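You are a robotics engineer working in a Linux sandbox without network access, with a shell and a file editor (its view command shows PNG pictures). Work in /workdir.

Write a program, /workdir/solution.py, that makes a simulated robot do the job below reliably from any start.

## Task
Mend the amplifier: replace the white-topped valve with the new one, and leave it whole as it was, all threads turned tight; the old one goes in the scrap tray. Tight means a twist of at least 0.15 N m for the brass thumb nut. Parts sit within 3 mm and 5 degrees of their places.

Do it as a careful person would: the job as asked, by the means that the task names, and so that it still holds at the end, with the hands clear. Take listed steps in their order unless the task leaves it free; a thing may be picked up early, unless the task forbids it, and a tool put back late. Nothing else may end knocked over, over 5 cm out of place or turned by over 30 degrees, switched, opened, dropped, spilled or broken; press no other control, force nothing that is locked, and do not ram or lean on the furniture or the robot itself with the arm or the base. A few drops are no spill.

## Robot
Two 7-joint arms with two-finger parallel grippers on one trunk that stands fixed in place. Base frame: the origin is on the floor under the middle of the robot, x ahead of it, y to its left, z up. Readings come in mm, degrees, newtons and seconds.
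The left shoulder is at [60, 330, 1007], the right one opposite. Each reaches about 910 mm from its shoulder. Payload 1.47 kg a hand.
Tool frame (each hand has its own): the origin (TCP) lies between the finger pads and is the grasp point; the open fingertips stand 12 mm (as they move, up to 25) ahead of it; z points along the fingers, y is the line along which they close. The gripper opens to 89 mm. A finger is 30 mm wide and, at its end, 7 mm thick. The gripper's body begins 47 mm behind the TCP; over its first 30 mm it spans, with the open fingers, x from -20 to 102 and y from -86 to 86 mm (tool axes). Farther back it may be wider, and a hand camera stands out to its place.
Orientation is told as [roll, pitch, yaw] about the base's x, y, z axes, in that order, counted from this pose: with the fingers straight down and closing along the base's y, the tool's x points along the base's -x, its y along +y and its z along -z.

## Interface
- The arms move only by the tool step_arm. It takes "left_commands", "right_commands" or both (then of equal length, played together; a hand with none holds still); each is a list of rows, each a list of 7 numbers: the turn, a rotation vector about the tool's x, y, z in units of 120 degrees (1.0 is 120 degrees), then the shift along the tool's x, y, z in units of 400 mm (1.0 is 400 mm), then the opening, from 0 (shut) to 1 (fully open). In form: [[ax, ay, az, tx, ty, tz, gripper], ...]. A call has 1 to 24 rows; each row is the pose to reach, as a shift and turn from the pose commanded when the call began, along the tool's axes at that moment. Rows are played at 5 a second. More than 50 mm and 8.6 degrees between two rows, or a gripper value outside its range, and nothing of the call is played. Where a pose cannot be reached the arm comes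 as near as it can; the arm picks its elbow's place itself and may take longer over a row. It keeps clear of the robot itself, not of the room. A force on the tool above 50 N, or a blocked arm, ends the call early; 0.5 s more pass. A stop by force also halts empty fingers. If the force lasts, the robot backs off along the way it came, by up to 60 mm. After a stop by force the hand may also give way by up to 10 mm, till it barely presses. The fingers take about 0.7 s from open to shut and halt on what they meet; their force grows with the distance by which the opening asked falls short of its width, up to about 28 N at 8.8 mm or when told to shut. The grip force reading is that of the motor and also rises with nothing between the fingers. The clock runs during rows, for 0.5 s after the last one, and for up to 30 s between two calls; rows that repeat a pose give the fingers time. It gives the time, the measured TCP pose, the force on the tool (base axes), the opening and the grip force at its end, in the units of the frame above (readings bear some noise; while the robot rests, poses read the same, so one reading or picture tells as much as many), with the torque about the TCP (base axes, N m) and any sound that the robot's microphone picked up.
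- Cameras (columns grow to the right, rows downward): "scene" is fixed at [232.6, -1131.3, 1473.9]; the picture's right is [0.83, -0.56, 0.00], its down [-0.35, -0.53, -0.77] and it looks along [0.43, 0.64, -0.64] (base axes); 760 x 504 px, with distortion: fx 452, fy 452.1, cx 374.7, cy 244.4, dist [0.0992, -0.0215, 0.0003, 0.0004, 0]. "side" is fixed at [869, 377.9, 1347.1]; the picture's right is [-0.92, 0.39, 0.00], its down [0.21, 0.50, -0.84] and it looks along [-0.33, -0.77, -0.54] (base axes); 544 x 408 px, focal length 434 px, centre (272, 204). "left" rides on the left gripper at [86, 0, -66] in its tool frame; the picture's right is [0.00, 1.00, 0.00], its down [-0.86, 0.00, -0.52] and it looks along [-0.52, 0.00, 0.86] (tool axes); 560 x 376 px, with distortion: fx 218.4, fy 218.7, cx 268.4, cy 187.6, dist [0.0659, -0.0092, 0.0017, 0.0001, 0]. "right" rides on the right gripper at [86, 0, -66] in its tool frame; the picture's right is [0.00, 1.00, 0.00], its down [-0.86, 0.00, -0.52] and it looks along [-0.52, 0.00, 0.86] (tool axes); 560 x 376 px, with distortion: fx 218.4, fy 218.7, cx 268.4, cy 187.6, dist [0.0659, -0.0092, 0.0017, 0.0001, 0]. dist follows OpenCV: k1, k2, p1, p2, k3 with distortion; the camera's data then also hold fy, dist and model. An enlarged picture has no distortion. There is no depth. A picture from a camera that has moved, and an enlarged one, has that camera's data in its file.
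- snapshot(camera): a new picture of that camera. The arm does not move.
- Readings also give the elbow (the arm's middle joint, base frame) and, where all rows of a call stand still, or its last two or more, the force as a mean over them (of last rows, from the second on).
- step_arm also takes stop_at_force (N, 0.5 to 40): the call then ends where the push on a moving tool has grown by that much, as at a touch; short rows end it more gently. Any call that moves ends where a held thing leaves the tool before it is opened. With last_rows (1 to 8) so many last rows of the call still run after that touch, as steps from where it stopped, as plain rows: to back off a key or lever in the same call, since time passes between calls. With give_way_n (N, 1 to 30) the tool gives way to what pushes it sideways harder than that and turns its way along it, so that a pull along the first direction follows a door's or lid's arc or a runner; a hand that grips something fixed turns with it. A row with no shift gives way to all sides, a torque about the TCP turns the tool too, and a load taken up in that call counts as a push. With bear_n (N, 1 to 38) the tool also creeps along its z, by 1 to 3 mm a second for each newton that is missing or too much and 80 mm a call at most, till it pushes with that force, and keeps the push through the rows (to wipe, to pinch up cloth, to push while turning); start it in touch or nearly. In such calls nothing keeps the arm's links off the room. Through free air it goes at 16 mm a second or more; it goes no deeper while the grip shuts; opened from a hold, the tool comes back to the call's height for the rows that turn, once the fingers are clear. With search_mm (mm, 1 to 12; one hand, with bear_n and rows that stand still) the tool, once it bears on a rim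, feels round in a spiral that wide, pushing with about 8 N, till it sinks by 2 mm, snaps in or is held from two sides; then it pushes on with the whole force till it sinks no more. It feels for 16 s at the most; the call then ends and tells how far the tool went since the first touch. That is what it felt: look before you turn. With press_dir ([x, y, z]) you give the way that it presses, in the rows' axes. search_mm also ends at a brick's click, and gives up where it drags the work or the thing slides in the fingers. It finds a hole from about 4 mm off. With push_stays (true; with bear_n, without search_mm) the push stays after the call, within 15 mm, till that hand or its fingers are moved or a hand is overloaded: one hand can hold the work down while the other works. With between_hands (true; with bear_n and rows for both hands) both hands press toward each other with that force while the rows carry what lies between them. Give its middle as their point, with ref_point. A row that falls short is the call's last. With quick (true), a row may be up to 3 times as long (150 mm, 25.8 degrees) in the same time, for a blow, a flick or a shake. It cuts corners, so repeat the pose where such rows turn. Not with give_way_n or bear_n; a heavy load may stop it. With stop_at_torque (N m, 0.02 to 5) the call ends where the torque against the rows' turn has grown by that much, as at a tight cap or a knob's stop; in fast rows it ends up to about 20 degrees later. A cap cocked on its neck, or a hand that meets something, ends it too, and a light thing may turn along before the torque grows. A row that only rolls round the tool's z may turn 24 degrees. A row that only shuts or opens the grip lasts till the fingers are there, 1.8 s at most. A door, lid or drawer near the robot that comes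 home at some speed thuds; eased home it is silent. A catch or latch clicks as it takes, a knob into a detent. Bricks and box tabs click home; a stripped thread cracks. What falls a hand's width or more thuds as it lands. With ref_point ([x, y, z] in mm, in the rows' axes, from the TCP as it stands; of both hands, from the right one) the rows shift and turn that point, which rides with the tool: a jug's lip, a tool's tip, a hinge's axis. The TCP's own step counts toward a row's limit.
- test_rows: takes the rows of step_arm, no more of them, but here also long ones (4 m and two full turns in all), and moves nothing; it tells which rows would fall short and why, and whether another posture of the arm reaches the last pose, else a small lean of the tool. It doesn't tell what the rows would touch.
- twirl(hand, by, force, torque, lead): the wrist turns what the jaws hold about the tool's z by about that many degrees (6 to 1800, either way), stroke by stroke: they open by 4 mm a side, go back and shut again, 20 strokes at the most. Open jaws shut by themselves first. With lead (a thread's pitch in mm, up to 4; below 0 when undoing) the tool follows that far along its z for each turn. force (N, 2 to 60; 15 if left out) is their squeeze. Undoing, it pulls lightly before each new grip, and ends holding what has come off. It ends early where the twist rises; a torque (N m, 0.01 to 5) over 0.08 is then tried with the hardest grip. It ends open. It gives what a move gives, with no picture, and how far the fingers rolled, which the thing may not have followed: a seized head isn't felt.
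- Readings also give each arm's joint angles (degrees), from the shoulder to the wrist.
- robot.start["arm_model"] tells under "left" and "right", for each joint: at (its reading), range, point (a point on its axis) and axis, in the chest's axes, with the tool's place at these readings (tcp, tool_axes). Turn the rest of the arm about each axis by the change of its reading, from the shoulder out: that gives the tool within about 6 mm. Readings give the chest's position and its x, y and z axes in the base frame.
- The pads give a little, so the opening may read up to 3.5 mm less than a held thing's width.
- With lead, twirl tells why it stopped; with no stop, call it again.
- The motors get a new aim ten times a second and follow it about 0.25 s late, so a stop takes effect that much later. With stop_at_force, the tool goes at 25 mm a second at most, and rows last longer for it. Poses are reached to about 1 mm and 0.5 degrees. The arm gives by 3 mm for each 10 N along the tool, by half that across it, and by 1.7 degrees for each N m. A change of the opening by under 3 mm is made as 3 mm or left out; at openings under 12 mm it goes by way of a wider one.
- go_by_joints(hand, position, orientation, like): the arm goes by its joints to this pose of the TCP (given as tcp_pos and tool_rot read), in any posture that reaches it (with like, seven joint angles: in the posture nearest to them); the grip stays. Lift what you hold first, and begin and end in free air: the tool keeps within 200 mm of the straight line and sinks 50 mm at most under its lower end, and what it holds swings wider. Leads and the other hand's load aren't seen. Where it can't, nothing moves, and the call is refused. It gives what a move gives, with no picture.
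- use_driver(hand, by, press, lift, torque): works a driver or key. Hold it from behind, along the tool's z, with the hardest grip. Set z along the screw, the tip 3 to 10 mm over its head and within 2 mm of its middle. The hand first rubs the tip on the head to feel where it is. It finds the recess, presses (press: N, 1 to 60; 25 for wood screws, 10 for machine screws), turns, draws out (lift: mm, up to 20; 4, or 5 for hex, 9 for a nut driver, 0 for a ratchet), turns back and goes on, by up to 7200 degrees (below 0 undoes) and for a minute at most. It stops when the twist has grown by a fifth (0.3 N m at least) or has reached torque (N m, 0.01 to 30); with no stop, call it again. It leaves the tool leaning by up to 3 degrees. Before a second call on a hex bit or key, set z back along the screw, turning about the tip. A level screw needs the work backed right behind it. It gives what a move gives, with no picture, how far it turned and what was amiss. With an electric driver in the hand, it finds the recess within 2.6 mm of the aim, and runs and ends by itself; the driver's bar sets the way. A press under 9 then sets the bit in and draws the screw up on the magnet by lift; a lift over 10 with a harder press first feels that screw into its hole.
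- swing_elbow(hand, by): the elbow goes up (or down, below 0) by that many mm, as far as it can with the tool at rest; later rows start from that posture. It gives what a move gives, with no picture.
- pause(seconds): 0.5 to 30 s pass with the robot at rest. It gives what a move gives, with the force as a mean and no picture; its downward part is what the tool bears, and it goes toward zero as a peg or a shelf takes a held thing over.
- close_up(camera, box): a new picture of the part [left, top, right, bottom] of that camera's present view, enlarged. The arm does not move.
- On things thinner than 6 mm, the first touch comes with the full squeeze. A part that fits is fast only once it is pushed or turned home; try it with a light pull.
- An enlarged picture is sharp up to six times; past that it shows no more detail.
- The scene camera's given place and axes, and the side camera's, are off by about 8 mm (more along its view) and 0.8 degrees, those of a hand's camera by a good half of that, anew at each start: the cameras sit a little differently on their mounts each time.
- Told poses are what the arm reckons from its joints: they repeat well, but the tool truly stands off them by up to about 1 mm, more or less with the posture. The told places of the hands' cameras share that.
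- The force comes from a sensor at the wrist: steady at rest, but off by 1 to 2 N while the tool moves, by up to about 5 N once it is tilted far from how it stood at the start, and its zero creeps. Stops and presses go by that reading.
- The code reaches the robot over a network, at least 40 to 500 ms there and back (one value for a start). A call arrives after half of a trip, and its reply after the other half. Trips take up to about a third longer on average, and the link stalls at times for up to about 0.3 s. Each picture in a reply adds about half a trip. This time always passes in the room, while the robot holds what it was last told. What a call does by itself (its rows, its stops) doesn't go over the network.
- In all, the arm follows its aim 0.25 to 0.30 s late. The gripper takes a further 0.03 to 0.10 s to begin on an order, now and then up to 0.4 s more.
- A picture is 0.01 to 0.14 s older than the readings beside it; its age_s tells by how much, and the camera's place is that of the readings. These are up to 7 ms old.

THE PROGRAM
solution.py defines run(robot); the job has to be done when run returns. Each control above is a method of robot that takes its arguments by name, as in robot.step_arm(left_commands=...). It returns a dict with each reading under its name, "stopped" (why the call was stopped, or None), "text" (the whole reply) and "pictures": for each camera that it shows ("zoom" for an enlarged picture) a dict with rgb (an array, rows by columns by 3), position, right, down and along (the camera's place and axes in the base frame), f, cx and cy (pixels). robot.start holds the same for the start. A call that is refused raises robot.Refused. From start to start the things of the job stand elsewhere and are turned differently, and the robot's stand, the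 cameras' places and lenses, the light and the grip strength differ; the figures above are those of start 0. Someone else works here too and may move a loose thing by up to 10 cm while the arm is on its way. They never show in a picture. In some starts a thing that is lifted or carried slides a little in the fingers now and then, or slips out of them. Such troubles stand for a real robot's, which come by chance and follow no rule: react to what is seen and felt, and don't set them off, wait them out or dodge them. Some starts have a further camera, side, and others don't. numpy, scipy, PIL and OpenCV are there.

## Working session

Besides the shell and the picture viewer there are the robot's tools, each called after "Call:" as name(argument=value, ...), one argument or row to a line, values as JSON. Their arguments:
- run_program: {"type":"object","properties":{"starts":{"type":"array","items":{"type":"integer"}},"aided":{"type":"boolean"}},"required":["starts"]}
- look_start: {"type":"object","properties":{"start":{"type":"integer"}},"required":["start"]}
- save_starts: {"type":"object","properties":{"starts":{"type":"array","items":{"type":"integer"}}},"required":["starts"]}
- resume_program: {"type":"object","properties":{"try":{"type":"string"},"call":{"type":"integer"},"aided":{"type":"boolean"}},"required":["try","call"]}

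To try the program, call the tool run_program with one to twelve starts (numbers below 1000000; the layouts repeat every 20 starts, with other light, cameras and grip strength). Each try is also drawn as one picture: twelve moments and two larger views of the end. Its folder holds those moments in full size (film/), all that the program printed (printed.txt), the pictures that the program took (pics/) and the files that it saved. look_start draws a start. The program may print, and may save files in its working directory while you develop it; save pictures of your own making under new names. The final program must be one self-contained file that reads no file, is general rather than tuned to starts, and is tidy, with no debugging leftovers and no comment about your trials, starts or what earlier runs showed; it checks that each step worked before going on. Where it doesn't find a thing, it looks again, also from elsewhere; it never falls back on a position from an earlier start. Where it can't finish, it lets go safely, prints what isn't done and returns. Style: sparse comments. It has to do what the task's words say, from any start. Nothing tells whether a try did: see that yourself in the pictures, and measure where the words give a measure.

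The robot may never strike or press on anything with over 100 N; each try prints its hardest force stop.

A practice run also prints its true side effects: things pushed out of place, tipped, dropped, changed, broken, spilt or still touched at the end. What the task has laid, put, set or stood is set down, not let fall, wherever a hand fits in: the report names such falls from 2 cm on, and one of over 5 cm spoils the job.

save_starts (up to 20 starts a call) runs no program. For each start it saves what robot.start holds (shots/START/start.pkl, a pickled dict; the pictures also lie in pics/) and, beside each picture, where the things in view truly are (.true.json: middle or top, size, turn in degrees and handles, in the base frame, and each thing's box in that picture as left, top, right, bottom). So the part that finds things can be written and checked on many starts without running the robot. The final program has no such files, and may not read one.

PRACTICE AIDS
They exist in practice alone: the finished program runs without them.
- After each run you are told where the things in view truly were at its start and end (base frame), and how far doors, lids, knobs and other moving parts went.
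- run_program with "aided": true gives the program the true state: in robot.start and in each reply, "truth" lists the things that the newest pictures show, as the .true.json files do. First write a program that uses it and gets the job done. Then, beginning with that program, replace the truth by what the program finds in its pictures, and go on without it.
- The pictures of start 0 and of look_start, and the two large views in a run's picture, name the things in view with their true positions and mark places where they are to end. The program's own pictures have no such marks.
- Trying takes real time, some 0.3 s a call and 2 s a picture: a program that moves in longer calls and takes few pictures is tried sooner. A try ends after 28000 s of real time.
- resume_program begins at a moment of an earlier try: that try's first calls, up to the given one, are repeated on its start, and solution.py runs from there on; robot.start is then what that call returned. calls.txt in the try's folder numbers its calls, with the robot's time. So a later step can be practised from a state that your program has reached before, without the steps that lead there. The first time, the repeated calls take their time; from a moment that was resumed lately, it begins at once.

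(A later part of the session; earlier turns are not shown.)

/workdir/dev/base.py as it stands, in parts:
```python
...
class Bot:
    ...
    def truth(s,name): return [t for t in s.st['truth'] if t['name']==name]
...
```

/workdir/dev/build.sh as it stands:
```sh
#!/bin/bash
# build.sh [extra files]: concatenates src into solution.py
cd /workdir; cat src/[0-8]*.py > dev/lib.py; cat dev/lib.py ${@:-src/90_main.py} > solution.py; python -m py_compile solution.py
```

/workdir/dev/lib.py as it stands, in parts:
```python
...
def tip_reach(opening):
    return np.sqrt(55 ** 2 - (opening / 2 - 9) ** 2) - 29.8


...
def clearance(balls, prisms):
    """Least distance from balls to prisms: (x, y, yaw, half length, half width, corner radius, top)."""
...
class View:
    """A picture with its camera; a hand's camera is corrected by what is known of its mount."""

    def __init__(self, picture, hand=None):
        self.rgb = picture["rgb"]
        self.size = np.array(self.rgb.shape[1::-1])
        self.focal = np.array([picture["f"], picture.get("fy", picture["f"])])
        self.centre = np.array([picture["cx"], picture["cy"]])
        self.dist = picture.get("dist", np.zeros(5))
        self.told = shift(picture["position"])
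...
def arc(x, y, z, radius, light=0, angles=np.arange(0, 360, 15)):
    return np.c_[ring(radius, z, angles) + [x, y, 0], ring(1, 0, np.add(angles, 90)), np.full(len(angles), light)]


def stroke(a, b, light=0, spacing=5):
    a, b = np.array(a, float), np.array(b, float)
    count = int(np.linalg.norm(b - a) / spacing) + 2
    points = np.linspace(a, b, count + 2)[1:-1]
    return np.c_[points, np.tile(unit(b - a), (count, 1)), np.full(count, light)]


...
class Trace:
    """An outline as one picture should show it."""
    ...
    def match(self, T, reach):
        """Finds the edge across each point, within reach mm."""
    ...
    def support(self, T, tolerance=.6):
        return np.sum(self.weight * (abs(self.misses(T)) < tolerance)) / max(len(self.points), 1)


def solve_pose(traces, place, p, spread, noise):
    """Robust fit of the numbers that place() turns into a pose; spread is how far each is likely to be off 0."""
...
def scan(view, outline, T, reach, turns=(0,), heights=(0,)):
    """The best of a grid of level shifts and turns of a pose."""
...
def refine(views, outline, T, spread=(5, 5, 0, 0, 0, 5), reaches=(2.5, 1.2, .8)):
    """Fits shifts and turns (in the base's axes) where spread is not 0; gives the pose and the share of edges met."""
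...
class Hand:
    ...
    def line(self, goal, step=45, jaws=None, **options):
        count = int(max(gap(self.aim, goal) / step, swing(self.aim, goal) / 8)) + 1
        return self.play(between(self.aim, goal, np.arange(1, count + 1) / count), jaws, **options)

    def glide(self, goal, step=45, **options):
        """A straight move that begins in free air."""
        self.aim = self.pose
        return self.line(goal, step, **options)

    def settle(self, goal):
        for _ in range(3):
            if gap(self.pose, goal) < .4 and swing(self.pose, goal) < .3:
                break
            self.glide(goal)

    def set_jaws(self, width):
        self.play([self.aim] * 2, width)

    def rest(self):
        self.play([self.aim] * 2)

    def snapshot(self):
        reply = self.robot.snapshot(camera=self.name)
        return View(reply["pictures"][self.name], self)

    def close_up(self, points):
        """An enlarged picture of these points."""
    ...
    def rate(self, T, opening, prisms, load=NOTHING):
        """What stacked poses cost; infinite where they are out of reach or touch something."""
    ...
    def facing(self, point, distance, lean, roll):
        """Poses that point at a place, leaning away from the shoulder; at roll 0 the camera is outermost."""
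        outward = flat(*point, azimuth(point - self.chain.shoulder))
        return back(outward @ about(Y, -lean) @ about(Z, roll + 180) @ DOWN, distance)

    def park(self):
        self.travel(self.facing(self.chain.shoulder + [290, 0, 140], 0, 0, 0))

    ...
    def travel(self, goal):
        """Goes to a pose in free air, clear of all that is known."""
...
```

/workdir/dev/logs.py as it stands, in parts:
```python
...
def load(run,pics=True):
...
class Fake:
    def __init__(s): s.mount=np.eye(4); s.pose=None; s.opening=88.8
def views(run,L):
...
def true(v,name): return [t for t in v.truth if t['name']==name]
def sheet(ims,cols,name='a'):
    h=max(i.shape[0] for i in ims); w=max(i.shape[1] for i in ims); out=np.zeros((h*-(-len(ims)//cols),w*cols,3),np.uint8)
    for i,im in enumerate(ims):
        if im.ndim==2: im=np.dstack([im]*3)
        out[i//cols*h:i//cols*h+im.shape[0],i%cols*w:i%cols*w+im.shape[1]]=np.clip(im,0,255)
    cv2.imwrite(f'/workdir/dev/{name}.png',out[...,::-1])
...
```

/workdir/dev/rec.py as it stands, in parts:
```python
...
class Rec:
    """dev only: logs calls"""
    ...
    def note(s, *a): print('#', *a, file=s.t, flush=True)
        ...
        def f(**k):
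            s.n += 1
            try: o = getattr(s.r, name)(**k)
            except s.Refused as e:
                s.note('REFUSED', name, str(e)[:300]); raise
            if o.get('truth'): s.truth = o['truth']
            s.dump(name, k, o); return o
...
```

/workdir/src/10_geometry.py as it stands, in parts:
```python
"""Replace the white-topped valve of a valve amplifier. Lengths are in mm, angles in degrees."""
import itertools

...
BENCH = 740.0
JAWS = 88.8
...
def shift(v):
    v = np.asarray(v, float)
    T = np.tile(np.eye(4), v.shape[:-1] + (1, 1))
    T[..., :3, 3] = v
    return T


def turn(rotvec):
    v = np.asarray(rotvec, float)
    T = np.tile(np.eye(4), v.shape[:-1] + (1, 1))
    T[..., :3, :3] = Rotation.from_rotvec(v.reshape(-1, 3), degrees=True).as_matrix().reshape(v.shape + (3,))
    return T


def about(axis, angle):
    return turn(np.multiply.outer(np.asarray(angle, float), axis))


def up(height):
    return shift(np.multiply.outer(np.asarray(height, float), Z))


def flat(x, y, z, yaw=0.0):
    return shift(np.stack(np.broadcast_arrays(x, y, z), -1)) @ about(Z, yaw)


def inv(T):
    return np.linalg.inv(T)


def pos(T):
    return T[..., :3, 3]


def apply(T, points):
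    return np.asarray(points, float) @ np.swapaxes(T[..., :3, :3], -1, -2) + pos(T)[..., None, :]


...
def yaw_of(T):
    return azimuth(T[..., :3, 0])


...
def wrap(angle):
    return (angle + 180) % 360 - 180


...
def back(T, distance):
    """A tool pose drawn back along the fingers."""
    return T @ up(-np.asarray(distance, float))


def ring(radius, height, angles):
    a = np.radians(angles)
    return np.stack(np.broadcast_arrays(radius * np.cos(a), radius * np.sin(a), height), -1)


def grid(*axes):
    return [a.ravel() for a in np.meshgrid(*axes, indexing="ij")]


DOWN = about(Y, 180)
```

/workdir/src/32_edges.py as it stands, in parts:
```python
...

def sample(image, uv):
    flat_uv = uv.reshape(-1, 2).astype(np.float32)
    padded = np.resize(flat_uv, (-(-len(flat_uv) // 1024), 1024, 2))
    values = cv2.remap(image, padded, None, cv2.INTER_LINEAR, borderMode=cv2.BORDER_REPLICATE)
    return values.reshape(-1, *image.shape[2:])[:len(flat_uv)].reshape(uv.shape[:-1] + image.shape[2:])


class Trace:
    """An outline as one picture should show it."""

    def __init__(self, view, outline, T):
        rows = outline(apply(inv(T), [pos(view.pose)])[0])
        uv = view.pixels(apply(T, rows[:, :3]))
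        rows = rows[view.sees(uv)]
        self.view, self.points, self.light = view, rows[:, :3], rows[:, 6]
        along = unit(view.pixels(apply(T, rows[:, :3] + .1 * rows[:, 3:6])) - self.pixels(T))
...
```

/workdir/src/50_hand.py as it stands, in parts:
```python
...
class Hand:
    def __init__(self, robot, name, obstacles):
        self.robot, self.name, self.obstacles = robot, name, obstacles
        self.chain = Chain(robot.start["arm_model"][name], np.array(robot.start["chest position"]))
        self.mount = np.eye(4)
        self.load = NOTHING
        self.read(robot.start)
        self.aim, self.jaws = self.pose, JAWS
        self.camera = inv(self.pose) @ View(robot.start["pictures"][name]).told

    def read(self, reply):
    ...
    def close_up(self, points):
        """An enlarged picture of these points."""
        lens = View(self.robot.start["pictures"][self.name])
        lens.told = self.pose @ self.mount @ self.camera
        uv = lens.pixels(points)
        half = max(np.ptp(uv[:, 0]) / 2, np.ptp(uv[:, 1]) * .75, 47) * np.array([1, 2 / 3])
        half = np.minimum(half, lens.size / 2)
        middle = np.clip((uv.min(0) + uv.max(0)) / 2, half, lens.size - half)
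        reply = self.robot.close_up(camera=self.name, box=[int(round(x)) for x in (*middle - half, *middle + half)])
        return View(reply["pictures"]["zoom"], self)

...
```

```bash
cd /workdir
cat > dev/t_col.py <<'E'
import sys,json; sys.path.insert(0,'dev')
from logs import *; import lib as L; from lib import *
np.set_printoptions(precision=2,suppress=True,linewidth=170)
def tone(rgb):
    s=cv2.resize(rgb,None,fx=.125,fy=.125,interpolation=cv2.INTER_AREA).reshape(-1,3)+4.
    s=s[s.mean(1)>np.percentile(s.mean(1),45)]
    b=s[:,2]/s[:,0]
    return np.median(s[b>np.percentile(b,80)],0)
rows={}
ims=[];C=[]
for s in range(20):
    d=pickle.load(open(f'shots/{s}/start.pkl','rb'))
    for c,p in d['pictures'].items():
        v=View(p); t=tone(v.rgb); f=np.log((cv2.GaussianBlur(v.rgb,(0,0),.7)+10.)/(t+6))
        if c in('left','right'):
            T=shift(d[c+'_tcp_pos']); T[:3,:3]=Rotation.from_euler('xyz',d[c+'_tool_rot'],degrees=True).as_matrix()@DOWN[:3,:3]; K=inv(T)@v.told; C.append([*pos(K),*K[:3,2]])
        F=np.dstack([f[...,0]-f[...,1],f[...,1]-f[...,2],f.mean(2)])
        if s in(0,4,9,13) :
            im=np.dstack([F[...,0]*200+60,F[...,1]*200+60,F[...,2]*100+160]); ims.append(cv2.resize(np.clip(im,0,255).astype(np.uint8),(500,335)))
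        if s%3==0: print(s,c,t)
print(np.mean(C,0).round(4).tolist(),np.std(C,0).round(4).tolist())
sheet(ims,4)
E
python dev/t_col.py | tr '\n' ';'
```

```text
0 scene [123. 124. 117.];0 right [185. 188. 180.];0 left [137. 140. 134.];0 side [112. 120. 120.];3 scene [113. 113. 111.];3 right [117. 123. 126.];3 left [133. 131. 127.];3 side [132. 134. 130.];6 scene [67. 70. 73.];6 right [131. 137. 144.];6 left [122. 127. 135.];6 side [114. 123. 130.];9 scene [83. 85. 85.];9 right [85. 89. 90.];9 left [152. 154. 149.];9 side [108. 107. 104.];12 scene [103. 108. 112.];12 right [114.  122.5 129. ];12 left [126. 129. 134.];12 side [111. 117. 122.];15 scene [118.5 116.5 106. ];15 right [171. 150. 127.];15 left [130. 127. 114.];15 side [135. 140. 130.];18 scene [127. 126. 121.];18 right [142. 145. 142.];18 left [157. 150. 144.];18 side [124. 123. 117.];[86.4337, -0.0393, -65.7663, -0.5173, -0.0001, 0.8558] [0.6738, 0.8365, 0.5726, 0.0009, 0.0011, 0.0005];
```

View /workdir/dev/a.png

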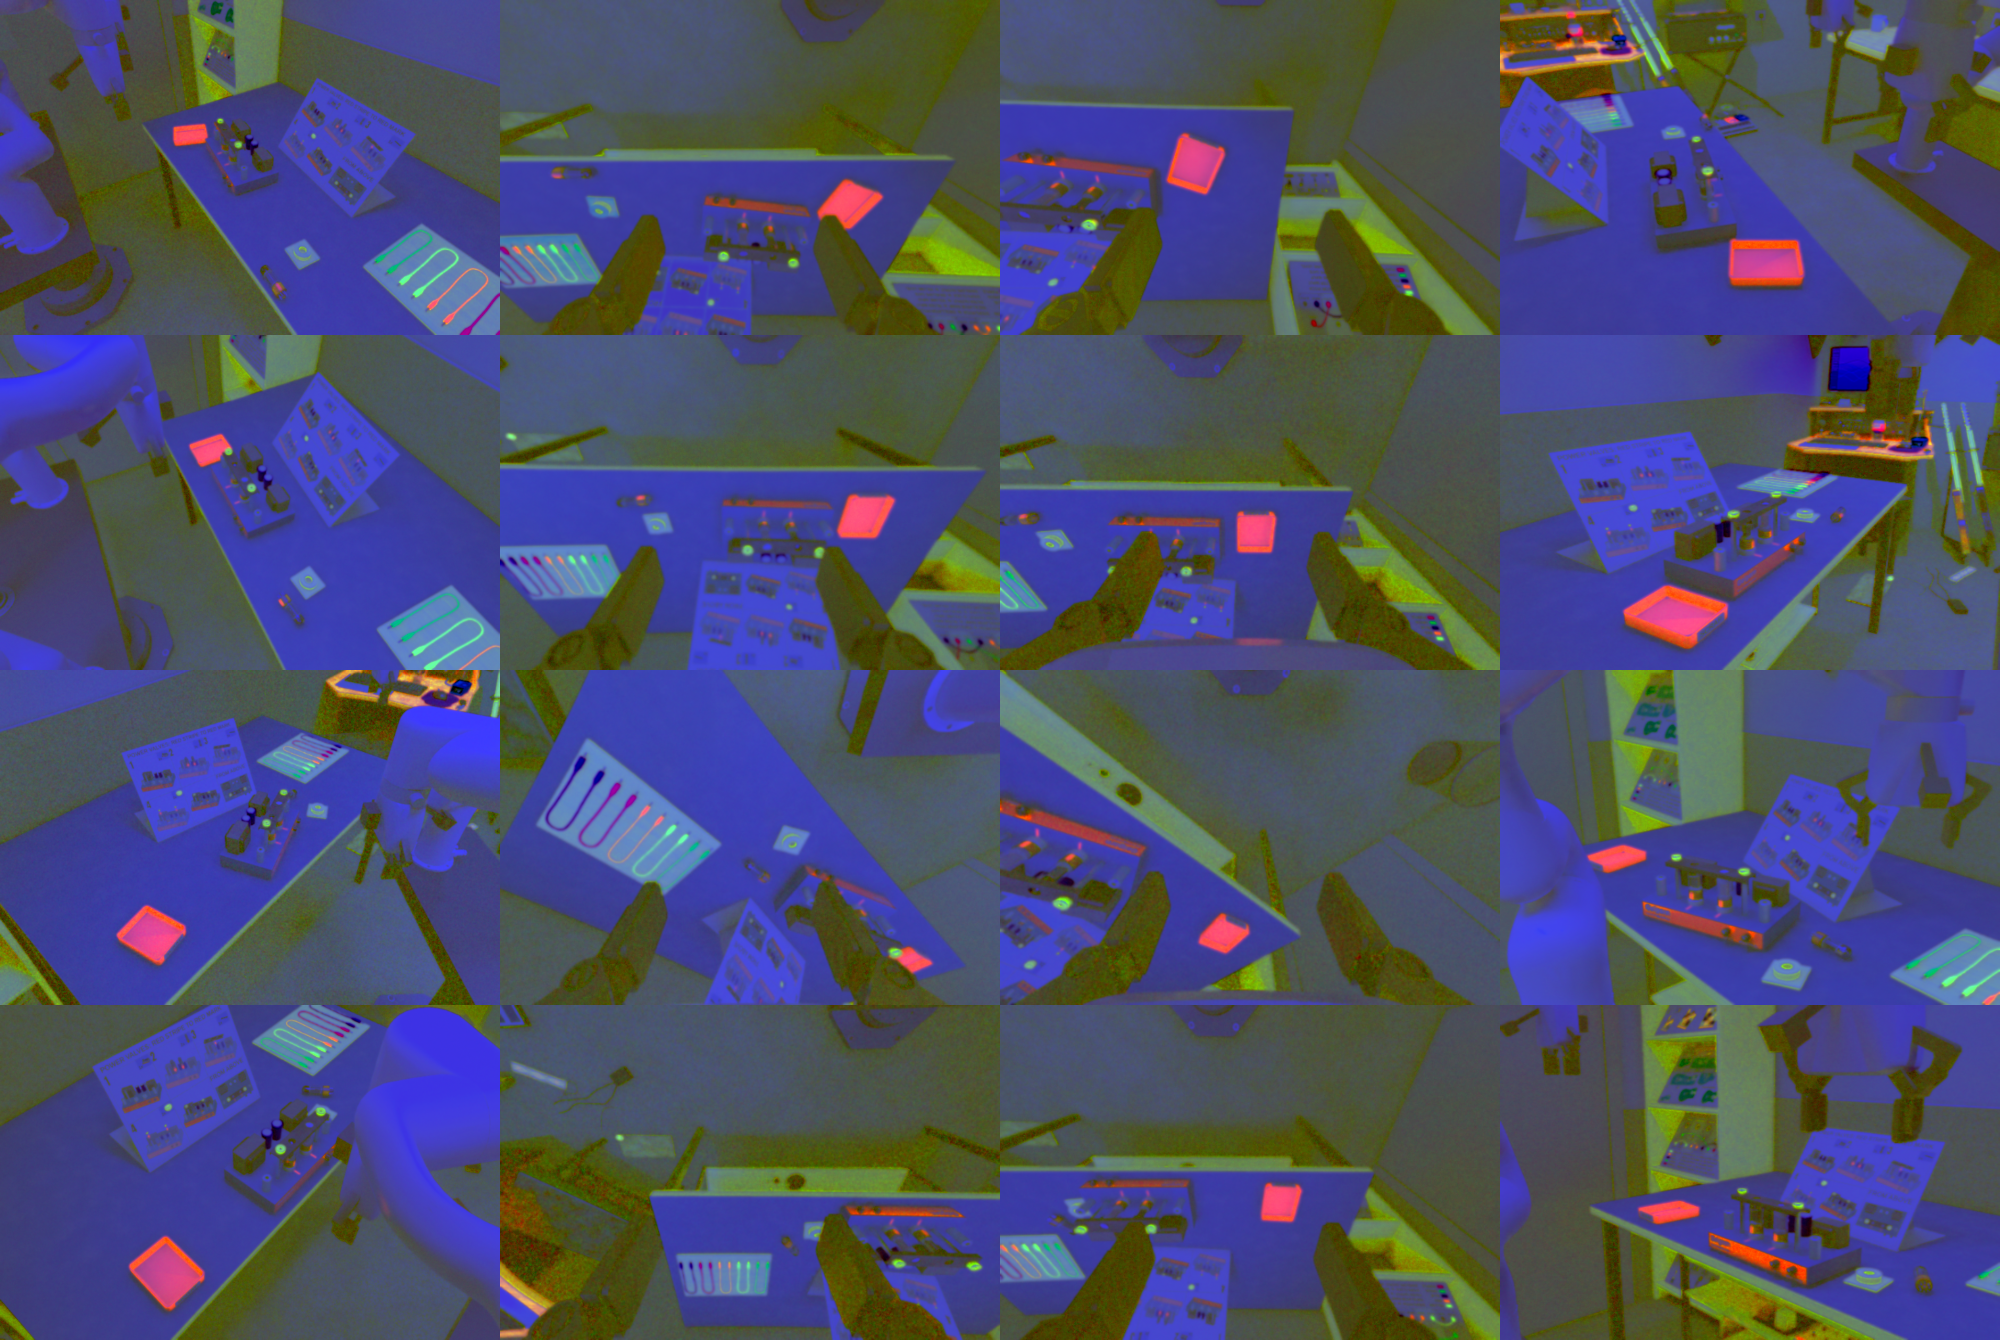

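```bash
cd /workdir && cat > src/30_view.py <<'E'
# ---------------------------------------------------------------- pictures

CAMERA = shift([86.2, 0, -65.8]) @ about(Y, -31.15) @ about(Z, 90)


def ramp(value, low, high):
    return np.clip((value - low) / (high - low), 0, 1)


def sample(image, uv):
    flat_uv = uv.reshape(-1, 2).astype(np.float32)
    padded = np.resize(flat_uv, (-(-len(flat_uv) // 1024), 1024, 2))
    values = cv2.remap(image, padded, None, cv2.INTER_LINEAR, borderMode=cv2.BORDER_REPLICATE)
    return values.reshape(-1, *image.shape[2:])[:len(flat_uv)].reshape(uv.shape[:-1] + image.shape[2:])


class View:
    """A picture with its camera; a hand's camera is corrected by what is known of its mount."""

    def __init__(self, picture, hand=None):
        self.rgb = picture["rgb"]
        self.size = np.array(self.rgb.shape[1::-1])
        self.focal = np.array([picture["f"], picture.get("fy", picture["f"])])
        self.centre = np.array([picture["cx"], picture["cy"]])
        self.dist = picture.get("dist", np.zeros(5))
        self.told = shift(picture["position"])
        self.told[:3, :3] = Rotation.from_matrix(
            np.array([picture["right"], picture["down"], picture["along"]]).T).as_matrix()
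        self.hand = hand
        self.clear = np.zeros(self.rgb.shape[:2], np.uint8)
        self.clear[2:-2, 2:-2] = 1
        if hand:
            hand.offsets.append(pos(hand.pose) - pos(self.told @ inv(CAMERA)))
            self.bias = np.mean(hand.offsets, 0)
            self.hide_fingers(hand.opening)

    @property
    def tool(self):
        return shift(self.bias) @ self.told @ inv(CAMERA)

    @property
    def pose(self):
        return self.tool @ self.hand.camera if self.hand else self.told

    def pixels(self, points):
        T = self.pose
        p = (points - pos(T)) @ T[:3, :3]
        x, y = np.moveaxis(p[..., :2] / np.maximum(p[..., 2:], 1e-3), -1, 0)
        k1, k2, p1, p2, k3 = self.dist
        r = np.minimum(x * x + y * y, 3)
        k = 1 + r * (k1 + r * (k2 + r * k3))
        return self.centre + self.focal * np.stack(
            [x * k + 2 * p1 * x * y + p2 * (r + 2 * x * x), y * k + p1 * (r + 2 * y * y) + 2 * p2 * x * y], -1)

    def hide_fingers(self, opening):
        tip, spare = tip_reach(opening), 1 if self.hand.calibrated else 5
        parts = [[(x, y, z) for x in (-40, 25) for y in (-70, 70) for z in (-47, -60)]]
        for side in (-1, 1):
            parts.append([(x * (16 + spare), side * (opening / 2 + out), tip - depth) for x in (-1, 1) for depth, out in
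                          ((-spare, -spare), (-spare, 7 + spare), (45, -spare), (45, 24 + spare))])
            parts.append([(x * 20, side * y, z) for x in (-1, 1) for y, z in
                          ((opening / 2 + 6, tip - 40), (opening / 2 + 38, tip - 45), (15, -60), (75, -60))])
        for part in parts:
            uv = np.clip(self.pixels(apply(self.tool, part)), -9999, 9999)
            cv2.fillConvexPoly(self.clear, cv2.convexHull(uv.astype(np.int32)), 0)

    def sees(self, uv):
        return sample(self.clear, np.clip(uv, -9, 9999)) > 0

    def smooth(self, width):
        return cv2.GaussianBlur(self.rgb.astype(np.float32), (0, 0), width)

    @functools.cached_property
    def colours(self):
        """Maps of how much each pixel is of a kind, judged against the grey-blue of the bench."""
        small = self.smooth(3)[::6, ::6].reshape(-1, 3) + 4
        small = small[small.mean(1) >= np.percentile(small.mean(1), 45)]
        blueness = small[:, 2] / small[:, 0]
        bench = np.median(small[blueness >= np.percentile(blueness, 80)], 0)
        log = np.log((self.smooth(.8) + 10) / (bench + 6))
        red, yellow, light = log[..., 0] - log[..., 1], log[..., 1] - log[..., 2], log.mean(-1)
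        return {
            "red": ramp(red, .2, .45) * ramp(red - yellow, 0, .2),
            "brass": ramp(yellow, .35, .65) * ramp(yellow - red, 0, .2),
            "wood": ramp(yellow, .12, .22) * ramp(yellow, .8, .6) * ramp(red, .45, .3) * ramp(light, -.45, -.15),
            "blue": ramp(yellow, -.1, -.3),
            "dark": ramp(light, -.35, -.75),
            "paper": ramp(light, .1, .3) * ramp(abs(yellow), .22, .15),
            "bench": ramp(abs(red + yellow), .17, .09) * ramp(light, -.55, -.3) * ramp(light, .4, .25),
        }


def overhead(views, kind, x, y, z, grow=0):
    """The share of the views in which each place of a level grid is of this kind."""
    points = np.stack(np.broadcast_arrays(x, y, z), -1)
    total, count = 0, .01
    for view in views:
        uv = view.pixels(points)
        seen = view.sees(uv)
        values = sample(view.colours[kind], np.clip(uv, -9, 9999)) * seen
        total = total + cv2.dilate(values, np.ones((2 * grow + 1,) * 2)) * seen
        count = count + seen
    return (total / np.maximum(count, min(len(views), 1.5))).astype(np.float32)


def seek(views, patches, yaws, area=(50, 1150, -1100, 900), step=5, avoid=()):
    """The level pose at which patches of (kind, places, weight, slack) fit best, and the score of that."""
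    x, y = np.meshgrid(np.arange(area[0], area[1], step), np.arange(area[2], area[3], step), indexing="ij")
    scores, layers = np.zeros((len(yaws),) + x.shape, np.float32), {}
    pad = int(max(np.linalg.norm(places[:, :2], axis=1).max() for _, places, _, _ in patches) / step) + 2
    for kind, places, weight, slack in patches:
        for place, cells in zip(places, np.swapaxes(apply(about(Z, yaws), places), 0, 1)):
            key = kind, place[2], slack
            if key not in layers:
                layers[key] = np.pad(overhead(views, kind, x, y, place[2], int(slack / step + .5)), pad)
            for score, (i, j) in zip(scores, np.round(cells[:, :2] / step).astype(int) + pad):
                score += weight / len(places) * layers[key][i:i + x.shape[0], j:j + x.shape[1]]
    scores[:, clearance(np.stack([x, y, 0 * x, 0 * x], -1)[..., None, :], avoid) <= 0] = -9
    k, i, j = np.unravel_index(scores.argmax(), scores.shape)
    return flat(x[i, j], y[i, j], BENCH, yaws[k]), scores.max() / sum(max(p[2], 0) for p in patches)


E
python - <<'E'
s=open('/workdir/src/32_edges.py').read()
a=s.index("def sample("); b=s.index("class Trace")
open('/workdir/src/32_edges.py','w').write(s[:a]+s[b:])
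s=open('/workdir/src/10_geometry.py').read()
s=s.replace("import itertools","import functools\nimport itertools")
s=s.replace('''DOWN = about''','''def lattice(xs, ys, zs):
    return np.stack(grid(xs, ys, zs), -1).astype(float)


DOWN = about''')
open('/workdir/src/10_geometry.py','w').write(s)
s=open('/workdir/src/50_hand.py').read()
s=s.replace("self.mount = np.eye(4)","self.camera, self.calibrated, self.offsets = CAMERA, False, []")
s=s.replace('''        self.camera = inv(self.pose) @ View(robot.start["pictures"][name]).told\n''','')
s=s.replace("self.pose @ self.mount @ self.camera","self.pose @ self.camera")
open('/workdir/src/50_hand.py','w').write(s)
s=open('/workdir/dev/logs.py').read()
s=s.replace("def __init__(s): s.mount=np.eye(4); s.pose=None; s.opening=88.8","def __init__(s,L): s.camera=L.CAMERA; s.pose=None; s.opening=88.8; s.offsets=[]; s.calibrated=False").replace("Fake()","Fake(L)")
s+='''
def start_views(s,L):
    import json
    d=pickle.load(open(f'/workdir/shots/{s}/start.pkl','rb')); out=[]; T={}
    for f in glob.glob(f'/workdir/shots/{s}/pics/*.true.json'):
        for t in json.load(open(f))['things']: T[(t['name'],tuple(t.get('centre',t.get('top'))))]=t
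    for c,p in d['pictures'].items():
        h=None
        if c in('left','right'):
            h=Fake(L); h.pose=L.shift(d[c+'_tcp_pos']); h.pose[:3,:3]=L.Rotation.from_euler('xyz',d[c+'_tool_rot'],degrees=True).as_matrix()@L.DOWN[:3,:3]
        v=L.View(p,h); v.cam=c; v.truth=list(T.values()); out.append(v)
    return out
'''
open('/workdir/dev/logs.py','w').write(s)
E
cat > src/40_things.py <<'E'
# ---------------------------------------------------------------- the things
# Patches are (kind, places, weight, slack), with x and y from a thing's middle and z from the floor.

AMP_PATCHES = [("brass", lattice([40], [-82, 82], [900]), 1.5, 8),
               ("blue", lattice([-50], [-18, 24], [822]), 1, 8),
               ("dark", lattice([40], [-60, -36, -12, 12], [885]), .5, 0),
               ("dark", lattice([-48], [-115, -80, 80, 110], [835]), .7, 0),
               ("red", lattice([85], [-120, -60, 0, 50], [770]), .7, 5),
               ("red", lattice([-48, 40], [-110, 0, 110], [770]), -.5, 0),
               ("wood", lattice([-48, 40], [-110, 0, 110], [770]), -1, 0)]
TRAY_PATCHES = [("red", lattice([-45, 0, 45], [-58, -20, 20, 58], [760]), 1, 0),
                ("red", np.vstack([lattice([-68, 68], [-50, 0, 50], [760]), lattice([-35, 35], [-83, 83], [760])]), -.5, 0)]
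HOLDER_PATCHES = [("wood", np.vstack([ring(25, 752, np.arange(0, 360, 90)), ring(38, 752, np.arange(45, 360, 90))]), 1, 0),
                  ("wood", ring(62, 752, np.arange(0, 360, 30)), -1.5, 0),
                  ("bench", ring(62, 752, np.arange(0, 360, 30)), .5, 0)]
VALVE_PATCHES = [("bench", lattice([-26, -13, 0, 13, 26, 39], [-6, 6], [756]), -1, 0),
                 ("dark", lattice([-26, 39], [-6, 6], [756]), 1, 3),
                 ("bench", np.vstack([lattice([-30, 0, 30], [-38, 38], [756]), lattice([-70, 70], [0], [756])]), 1, 0)]
LEAFLET_PATCHES = [("paper", np.vstack([lattice([90 - .7 * h], [-200, -100, 0, 100, 200], [740 + h]) for h in (10, 120, 250)]), 1, 5),
                   ("paper", np.vstack([lattice([90 - .7 * h], [-235, 235], [740 + h]) for h in (10, 120, 250)]), -.7, 0),
                   ("paper", lattice([120], [-180, -90, 0, 90, 180], [740]), -.5, 0)]


E
dev/build.sh dev/rec.py dev/x_collect.py
cat > dev/t_seek.py <<'E'
import sys,json,time; sys.path.insert(0,'dev')
from logs import *; import lib as L; from lib import *
np.set_printoptions(precision=0,suppress=True,linewidth=170)
lay=pickle.load(open('dev/layouts.pkl','rb'))
ims=[]
for s in range(20):
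    V=start_views(s,L)
    if len(sys.argv)>1: V=[v for v in V if v.cam!='side']
    t0=time.time()
    t=true(V[0],'valve power amplifier')[0]
    A,sa=seek(V,AMP_PATCHES,np.arange(90,271,4.))
    box=[(*pos(A)[:2],yaw_of(A),85,150,10,900)]
    Tr,st=seek(V,TRAY_PATCHES,np.arange(0,180,10.),avoid=box)
    H,sh=seek(V,HOLDER_PATCHES,np.arange(0,90,15.),avoid=box)
    N,sn=seek(V,VALVE_PATCHES,np.arange(0,360,15.),avoid=box)
    Lf,sl=seek(V,LEAFLET_PATCHES,np.arange(100,261,4.),step=8,avoid=box)
    tt=true(V[0],'amplifier leaflet')
    e=lambda T,p:'%4.0f'%np.linalg.norm(pos(T)[:2]-p[:2]) if p is not None else '   ?'
    print('%2d amp'%s,e(A,np.array(t['centre'])),'%3.0f %.2f'%(wrap(yaw_of(A)-t['yaw']+90),sa),'| tray',e(Tr,lay[s]['tray']),'%.2f'%st,'| holder',e(H,lay[s]['holder']),'%.2f'%sh,'| valve',e(N,lay[s]['new']),'%.2f'%sn,'| leaf',pos(Lf)[:2],'%.0f %.2f'%(yaw_of(Lf),sl),tt and (tt[0]['centre'][:2],tt[0]['yaw']),'%.1fs'%(time.time()-t0))
    if s in(0,5):
        for v in V[:3]:
            ims.append(cv2.resize(np.dstack([v.colours['wood']*255,v.colours['bench']*160+v.colours['paper']*255,v.colours['paper']*255+(1-v.clear)*150.]),(560,376)))
            for p in v.pixels(apply(Lf@up(-740),LEAFLET_PATCHES[0][1]))*560/v.size[0]: cv2.circle(ims[-1],tuple(p.astype(int).tolist()),3,(255,0,0),-1)
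sheet(ims,3)
E
python dev/t_seek.py noside
```

```text
 0 amp    9  -5 0.75 | tray    2 0.91 | holder   12 0.83 | valve  550 0.79 | leaf [ 954. -596.] 176 0.73 [] 0.9s
 1 amp    5   5 0.71 | tray    8 0.93 | holder    4 0.60 | valve  741 0.79 | leaf [ 642. -660.] 116 0.83 ([636.0, -668.0], -151.0) 0.8s
 2 amp   17  -2 0.69 | tray   15 0.76 | holder   11 0.85 | valve  657 0.80 | leaf [ 962. -372.] 172 0.79 [] 0.7s
 3 amp   21   1 0.71 | tray   68 0.72 | holder    8 0.85 | valve   15 0.93 | leaf [ 946. -244.] -172 0.72 [] 0.7s
 4 amp    6  -4 0.75 | tray   31 0.84 | holder    7 0.98 | valve   12 0.82 | leaf [914.  -4.] 176 0.71 [] 0.7s
 5 amp   16  -5 0.66 | tray   10 0.90 | holder   10 0.81 | valve  653 0.80 | leaf [ 946. -300.] 180 0.74 [] 0.7s
 6 amp    4   0 0.74 | tray    9 0.84 | holder   13 0.83 | valve  453 0.80 | leaf [938. -44.] 180 0.74 [] 0.9s
 7 amp    3  -0 0.81 | tray    6 0.93 | holder    4 0.83 | valve  544 0.80 | leaf [954. 276.] -168 0.87 [] 0.7s
 8 amp    4   6 0.74 | tray   17 0.90 | holder    3 0.88 | valve  258 0.92 | leaf [946. -68.] 168 0.82 [] 0.7s
 9 amp   15  -1 0.67 | tray   11 0.95 | holder   12 0.97 | valve  318 0.81 | leaf [ 786. -636.] 124 0.77 [] 0.7s
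10 amp   21  -1 0.74 | tray   11 0.93 | holder   11 0.71 | valve  755 0.80 | leaf [ 994. -396.] -172 0.65 [] 0.8s
11 amp   15  -4 0.71 | tray   14 0.80 | holder   20 0.69 | valve  719 0.79 | leaf [962.  76.] 180 0.67 [] 0.7s
12 amp    5   2 0.73 | tray    0 0.92 | holder    3 0.77 | valve  599 0.81 | leaf [970.  12.] 172 0.70 [] 0.7s
13 amp   15  -2 0.76 | tray    6 0.93 | holder    9 0.59 | valve  718 0.80 | leaf [1010. -124.] 176 0.65 [] 0.7s
14 amp   13   0 0.71 | tray    4 0.85 | holder    8 0.98 | valve  685 0.73 | leaf [850. 412.] -136 0.70 [] 0.8s
15 amp   16  -2 0.67 | tray   19 0.84 | holder    4 0.95 | valve    9 0.91 | leaf [ 962. -244.] -176 0.72 [] 0.8s
16 amp   13  -2 0.68 | tray    8 0.84 | holder    2 0.90 | valve  519 0.83 | leaf [914. 124.] -164 0.69 [] 0.7s
17 amp   16   2 0.64 | tray    8 1.00 | holder    2 0.81 | valve  519 0.90 | leaf [954.  -4.] -176 0.60 [] 0.7s
18 amp   11   8 0.60 | tray    9 0.85 | holder   13 0.85 | valve    6 0.83 | leaf [ 954. -284.] -176 0.72 [] 0.7s
19 amp   22   0 0.65 | tray   21 0.86 | holder    9 0.86 | valve   12 0.92 | leaf [ 954. -100.] -168 0.78 [] 0.8s
```

View /workdir/dev/a.png

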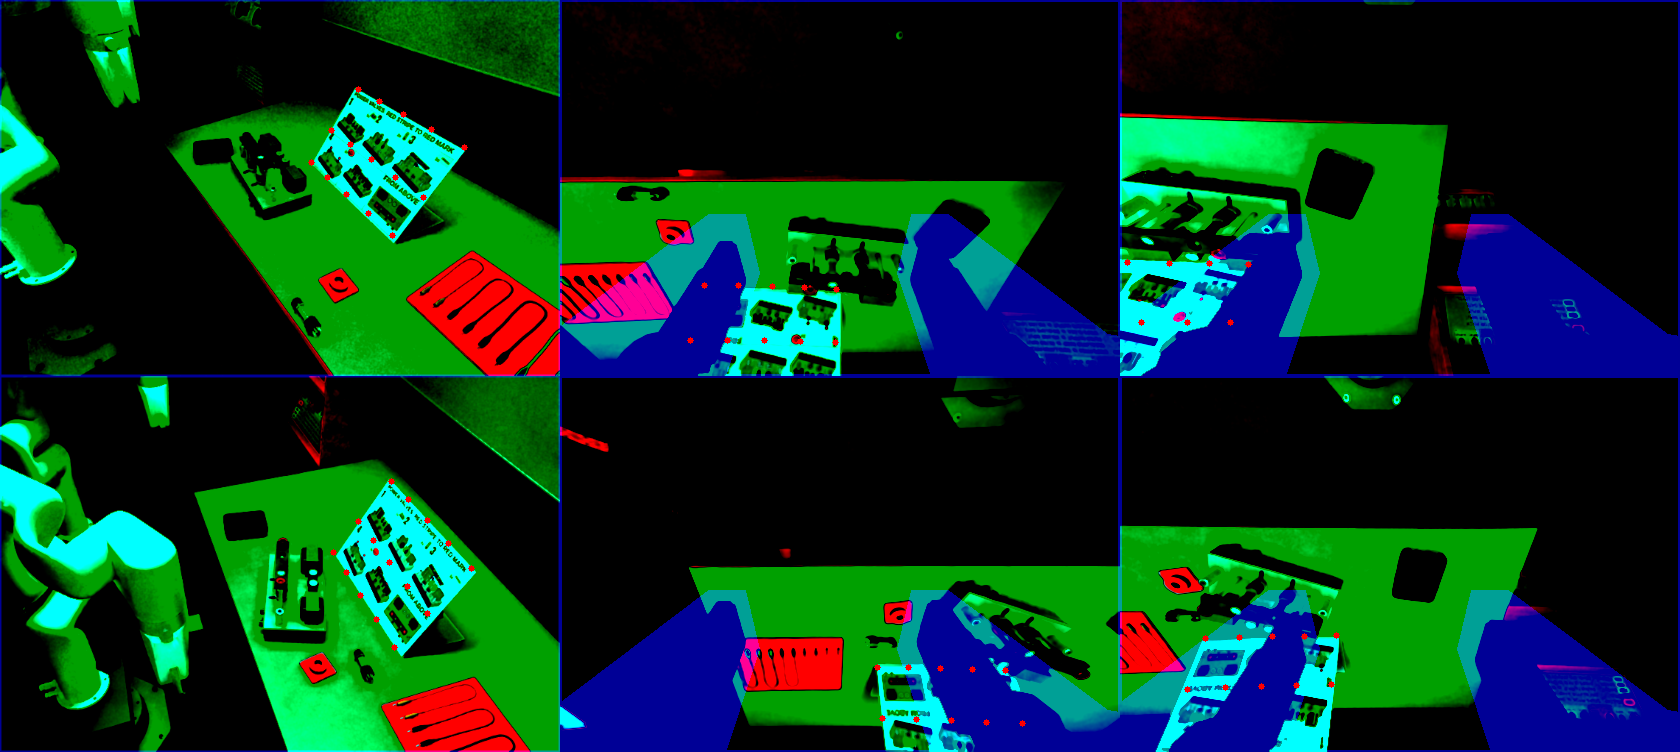

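```bash
cd /workdir && python - <<'E'
s=open('src/30_view.py').read()
s=s.replace("overhead(views, kind, x, y, place[2], int","overhead(views, kind, x, y, BENCH + place[2], int")
s=s.replace('''((-spare, -spare), (-spare, 7 + spare), (45, -spare), (45, 24 + spare))])
            parts.append([(x * 20, side * y, z) for x in (-1, 1) for y, z in
                          ((opening / 2 + 6, tip - 40), (opening / 2 + 38, tip - 45), (15, -60), (75, -60))])''','''((-spare, -spare), (-spare, 6 + spare), (45, -spare), (45, 14 + spare))])
            parts.append([(x * 15, side * y, z) for x in (-1, 1) for y, z in
                          ((opening / 2 + 2, tip - 45), (opening / 2 + 28, tip - 48), (15, -60), (65, -60))])''')
s=s.replace("1 if self.hand.calibrated else 5","1 if self.hand.calibrated else 4")
open('src/30_view.py','w').write(s)
E
cat > src/40_things.py <<'E'
# ---------------------------------------------------------------- the things
# Patches are (kind, places, weight, slack), placed from a thing's middle and from the bench.

class Thing:
    def __init__(self, name):
        self.name, self.pose, self.hand = name, None, None

    def box(self, x, y, half_x, half_y, radius, top):
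        x, y, top = apply(self.pose, [[x, y, top]])[0]
        return x, y, yaw_of(self.pose), half_x, half_y, radius, top


class Amplifier(Thing):
    """Its x points to the front panel, its y along the row of valves."""
    turns = np.arange(0, 360, 4.)
    corners = lattice([-70, 85], [-140, 140], [60, 150])
    patches = [("brass", lattice([40], [-82, 82], [160]), 1.5, 8),
               ("blue", lattice([-50], [-18, 24], [82]), 1, 8),
               ("dark", lattice([40], [-60, -36, -12, 12], [145]), .5, 0),
               ("dark", lattice([-48], [-115, -80, 80, 110], [95]), .7, 0),
               ("red", lattice([85], [-120, -60, 0, 50], [30]), .7, 5),
               ("red", lattice([-48, 40], [-110, 0, 110], [30]), -.5, 0),
               ("wood", lattice([-48, 40], [-110, 0, 110], [30]), -1, 0)]

    def outline(self, eye):
        return np.vstack([arc(-49.8, y, 102.4, 12.2, 1) for y in (-18, 24)]
                         + [arc(40, y, 96.5, r, light) for y in (-127.8, 127.8) for r, light in ((4.55, -1), (10.2, 1))]
                         + [arc(40, y, 163, 11.6, 1) for y in (-82, 82)]
                         + [stroke((x, -60, 150.2), (x, 60, 150.2), 0, 10) for x in (20.5, 59.5)])

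    def prisms(self):
        return [self.box(*box) for box in (
            (0, 0, 86, 151, 0, 53), (95, 88, 10, 34, 0, 43), (-49, -95, 38, 44, 0, 118), (-45, 94, 33, 38, 0, 112),
            (-50, 3, 0, 21, 15, 105), (40, -128, 0, 0, 11, 98), (40, 128, 0, 0, 11, 98),
            (40, -82, 0, 0, 5.5, 161), (40, 82, 0, 0, 5.5, 161))]


class Leaflet(Thing):
    turns = np.arange(0, 360, 4.)
    patches = [("paper", np.vstack([lattice([90 - .7 * z], ys, [z]) for z in (10, 120, 250)]), weight, slack)
               for ys, weight, slack in (([-200, -100, 0, 100, 200], 1, 5), ([-235, 235], -.7, 0))]
    patches += [("paper", lattice([120], [-180, -90, 0, 90, 180], [0]), -.5, 0)]

    def prisms(self):
        return [self.box(-5 - .35 * z, 0, 105 - .35 * z, 220, 15, z + 45) for z in range(0, 265, 45)]


class Tray(Thing):
    turns = np.arange(0, 180, 6.)
    patches = [("red", lattice([-45, 0, 45], [-58, -20, 20, 58], [20]), 1, 0),
               ("red", np.vstack([lattice([-68, 68], [-50, 0, 50], [20]), lattice([-35, 35], [-83, 83], [20])]), -.5, 0)]

    def prisms(self):
        return ([self.box(x, 0, 0, 68, 3, 31) for x in (-53.5, 53.5)]
                + [self.box(0, y, 53, 0, 3, 31) for y in (-68.5, 68.5)] + [self.box(0, 0, 55, 70, 0, 4)])


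class Holder(Thing):
    turns = np.arange(0, 90, 10.)
    patches = [("wood", np.vstack([ring(25, 12, np.arange(0, 360, 90)), ring(38, 12, np.arange(45, 360, 90))]), 1, 0),
               ("wood", ring(62, 12, np.arange(0, 360, 30)), -1.5, 0),
               ("bench", ring(62, 12, np.arange(0, 360, 30)), .5, 0)]

    def prisms(self):
        return [self.box(0, 0, 35, 35, 0, 10), self.box(0, 0, 0, 0, 25, 24)]


class Valve(Thing):
    turns = np.arange(0, 360, 15.)
    patches = [("bench", lattice([-26, -13, 0, 13, 26, 39], [-6, 6], [16]), -1, 0),
               ("dark", lattice([-26, 39], [-6, 6], [16]), 1, 3),
               ("bench", np.vstack([lattice([-30, 0, 30], [-38, 38], [16]), lattice([-70, 70], [0], [16])]), 1, 0)]


E
cat > dev/x_collect.py <<'E'

def calibrate(hand, amp, views):
    traces = []
    for roll in (-120, -40, 40, 120):
        point = apply(amp.pose, [[15, 0, 120]])[0]
        lean = np.arange(0, 55, 5.)
        T = hand.facing(point, 140, lean, roll) @ shift([20, 0, 0])
        hand.travel(T[(hand.rate(T, JAWS, hand.obstacles(hand)) + lean / 15).argmin()])
        view = hand.snapshot(); views.append(view)
        if not traces:
            x, y, _ = pos(amp.pose)
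            amp.pose = seek([view], amp.patches, yaw_of(amp.pose) + np.arange(-12, 13, 2), (x - 200, x + 200, y - 200, y + 200), 3)[0]
            T = scan(view, amp.outline, amp.pose, 14, (-4, -2, 0, 2, 4), (-6, 0, 6))
        else:
            T = scan(view, amp.outline, amp.pose, 16, (-1, 1))
        amp.pose, q = refine([view], amp.outline, T, (5, 5, 8, 0, 0, 2))
        traces.append(Trace(view, amp.outline, amp.pose)); traces[-1].match(amp.pose, 1)
    base = flat(*pos(amp.pose)[:2], BENCH, yaw_of(amp.pose))
    def place(p):
        hand.camera = CAMERA @ shift(p[:3]) @ turn(p[3:6])
        return base @ flat(p[6], p[7], 0, p[8])
    p = np.zeros(9)
    for noise in (8, 4, 2, 1, .4): p = solve_pose(traces, place, p, np.array([3, 3, 6, .4, .4, .4, 20, 20, 5]), noise)
    amp.pose = place(p); hand.calibrated = True
    hand.robot.note('cal', p, [round(t.support(amp.pose), 2) for t in traces], pos(amp.pose), yaw_of(amp.pose) + 90)


def run(robot):
    robot = Rec(robot)
    amp, leaflet, tray, holder = Amplifier('amp'), Leaflet('leaflet'), Tray('tray'), Holder('holder')
    def obstacles(h):
        other = hands[h.name == 'left']
        return [p for t in (amp, leaflet, tray, holder) for p in t.prisms()] + [(*pos(other.pose)[:2], 0, 0, 0, 115, 2000), amp.box(40, 0, 20, 98, 0, 150)]
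    hands = [Hand(robot, n, obstacles) for n in ('left', 'right')]
    views = [View(p, {h.name: h for h in hands}.get(c)) for c, p in robot.start['pictures'].items()]
    for t in (amp, leaflet, tray, holder): t.pose = seek(views, t.patches, t.turns)[0]
    left, h = hands
    left.park()
    robot.tag = 'cal'
    calibrate(h, amp, views)
    new = [t for t in robot.start['truth'] if t['name'] == 'valve' and t['centre'][2] < 800][0]
    for tag, P, R in (('valve', np.array(new['centre']), 70), ('holder', pos(holder.pose) + 20 * Z, 60), ('tray', pos(tray.pose) + 20 * Z, 110)):
        robot.tag = tag
        for roll, want in ((0, 0), (100, 35)):
            lean = np.arange(0, 70, 5.)
            T = h.facing(P, 50 + R / 2, lean, roll)
            c = h.rate(T, JAWS, obstacles(h)) + abs(lean - want) / 10
            if np.isfinite(c.min()):
                try: h.travel(T[c.argmin()])
                except Setback as e: robot.note(e); continue
                h.snapshot(); h.close_up(P + ring(R, 0, np.arange(0, 360, 30)))
    robot.tag = 'nut'
    P = apply(amp.pose, [[40, 82, 150]])[0]
    T = h.facing(P, 26.5, 0, -100)
    if not np.isfinite(h.rate(back(T, [0, 40]), 34, obstacles(h)[-2:-1])).all(): return
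    h.travel(back(T, 40)); h.set_jaws(34)
    v = h.close_up(P + 10 * Z + ring(22, 0, np.arange(0, 360, 30)))
    N, q = refine([v], lambda e: arc(0, 0, 13, 11.6, 0, np.arange(0, 360, 6)), shift(P), (3, 3, 0, 0, 0, 0))
    robot.note('nut', pos(N) - P, q); P = pos(N)
    h.glide(h.facing(P, 32, 0, -100)); h.line(h.facing(P, 18, 0, -100), stop_at_force=4)
    robot.note('touch', pos(h.pose) - P)
    h.glide(T); h.settle(T); h.set_jaws(0)
    for a in range(-90, 60, 10):
        h.line(h.facing(P, 26.5, 0, a))
    for a in range(40, -160, -6):
        h.line(h.facing(P, 26.5, 0, a))
        if abs(h.torque[2]) > (.9 if new['centre'][1] < -600 else .3): break
    h.rest(); h.set_jaws(34); h.set_jaws(0)
    for k in range(1, 8): h.line(h.facing(P, 26.5, 0, a + 3 * k))
    h.set_jaws(34); h.glide(back(h.pose, 30))
E
dev/build.sh dev/rec.py dev/x_collect.py
```

```text
(no output)
```

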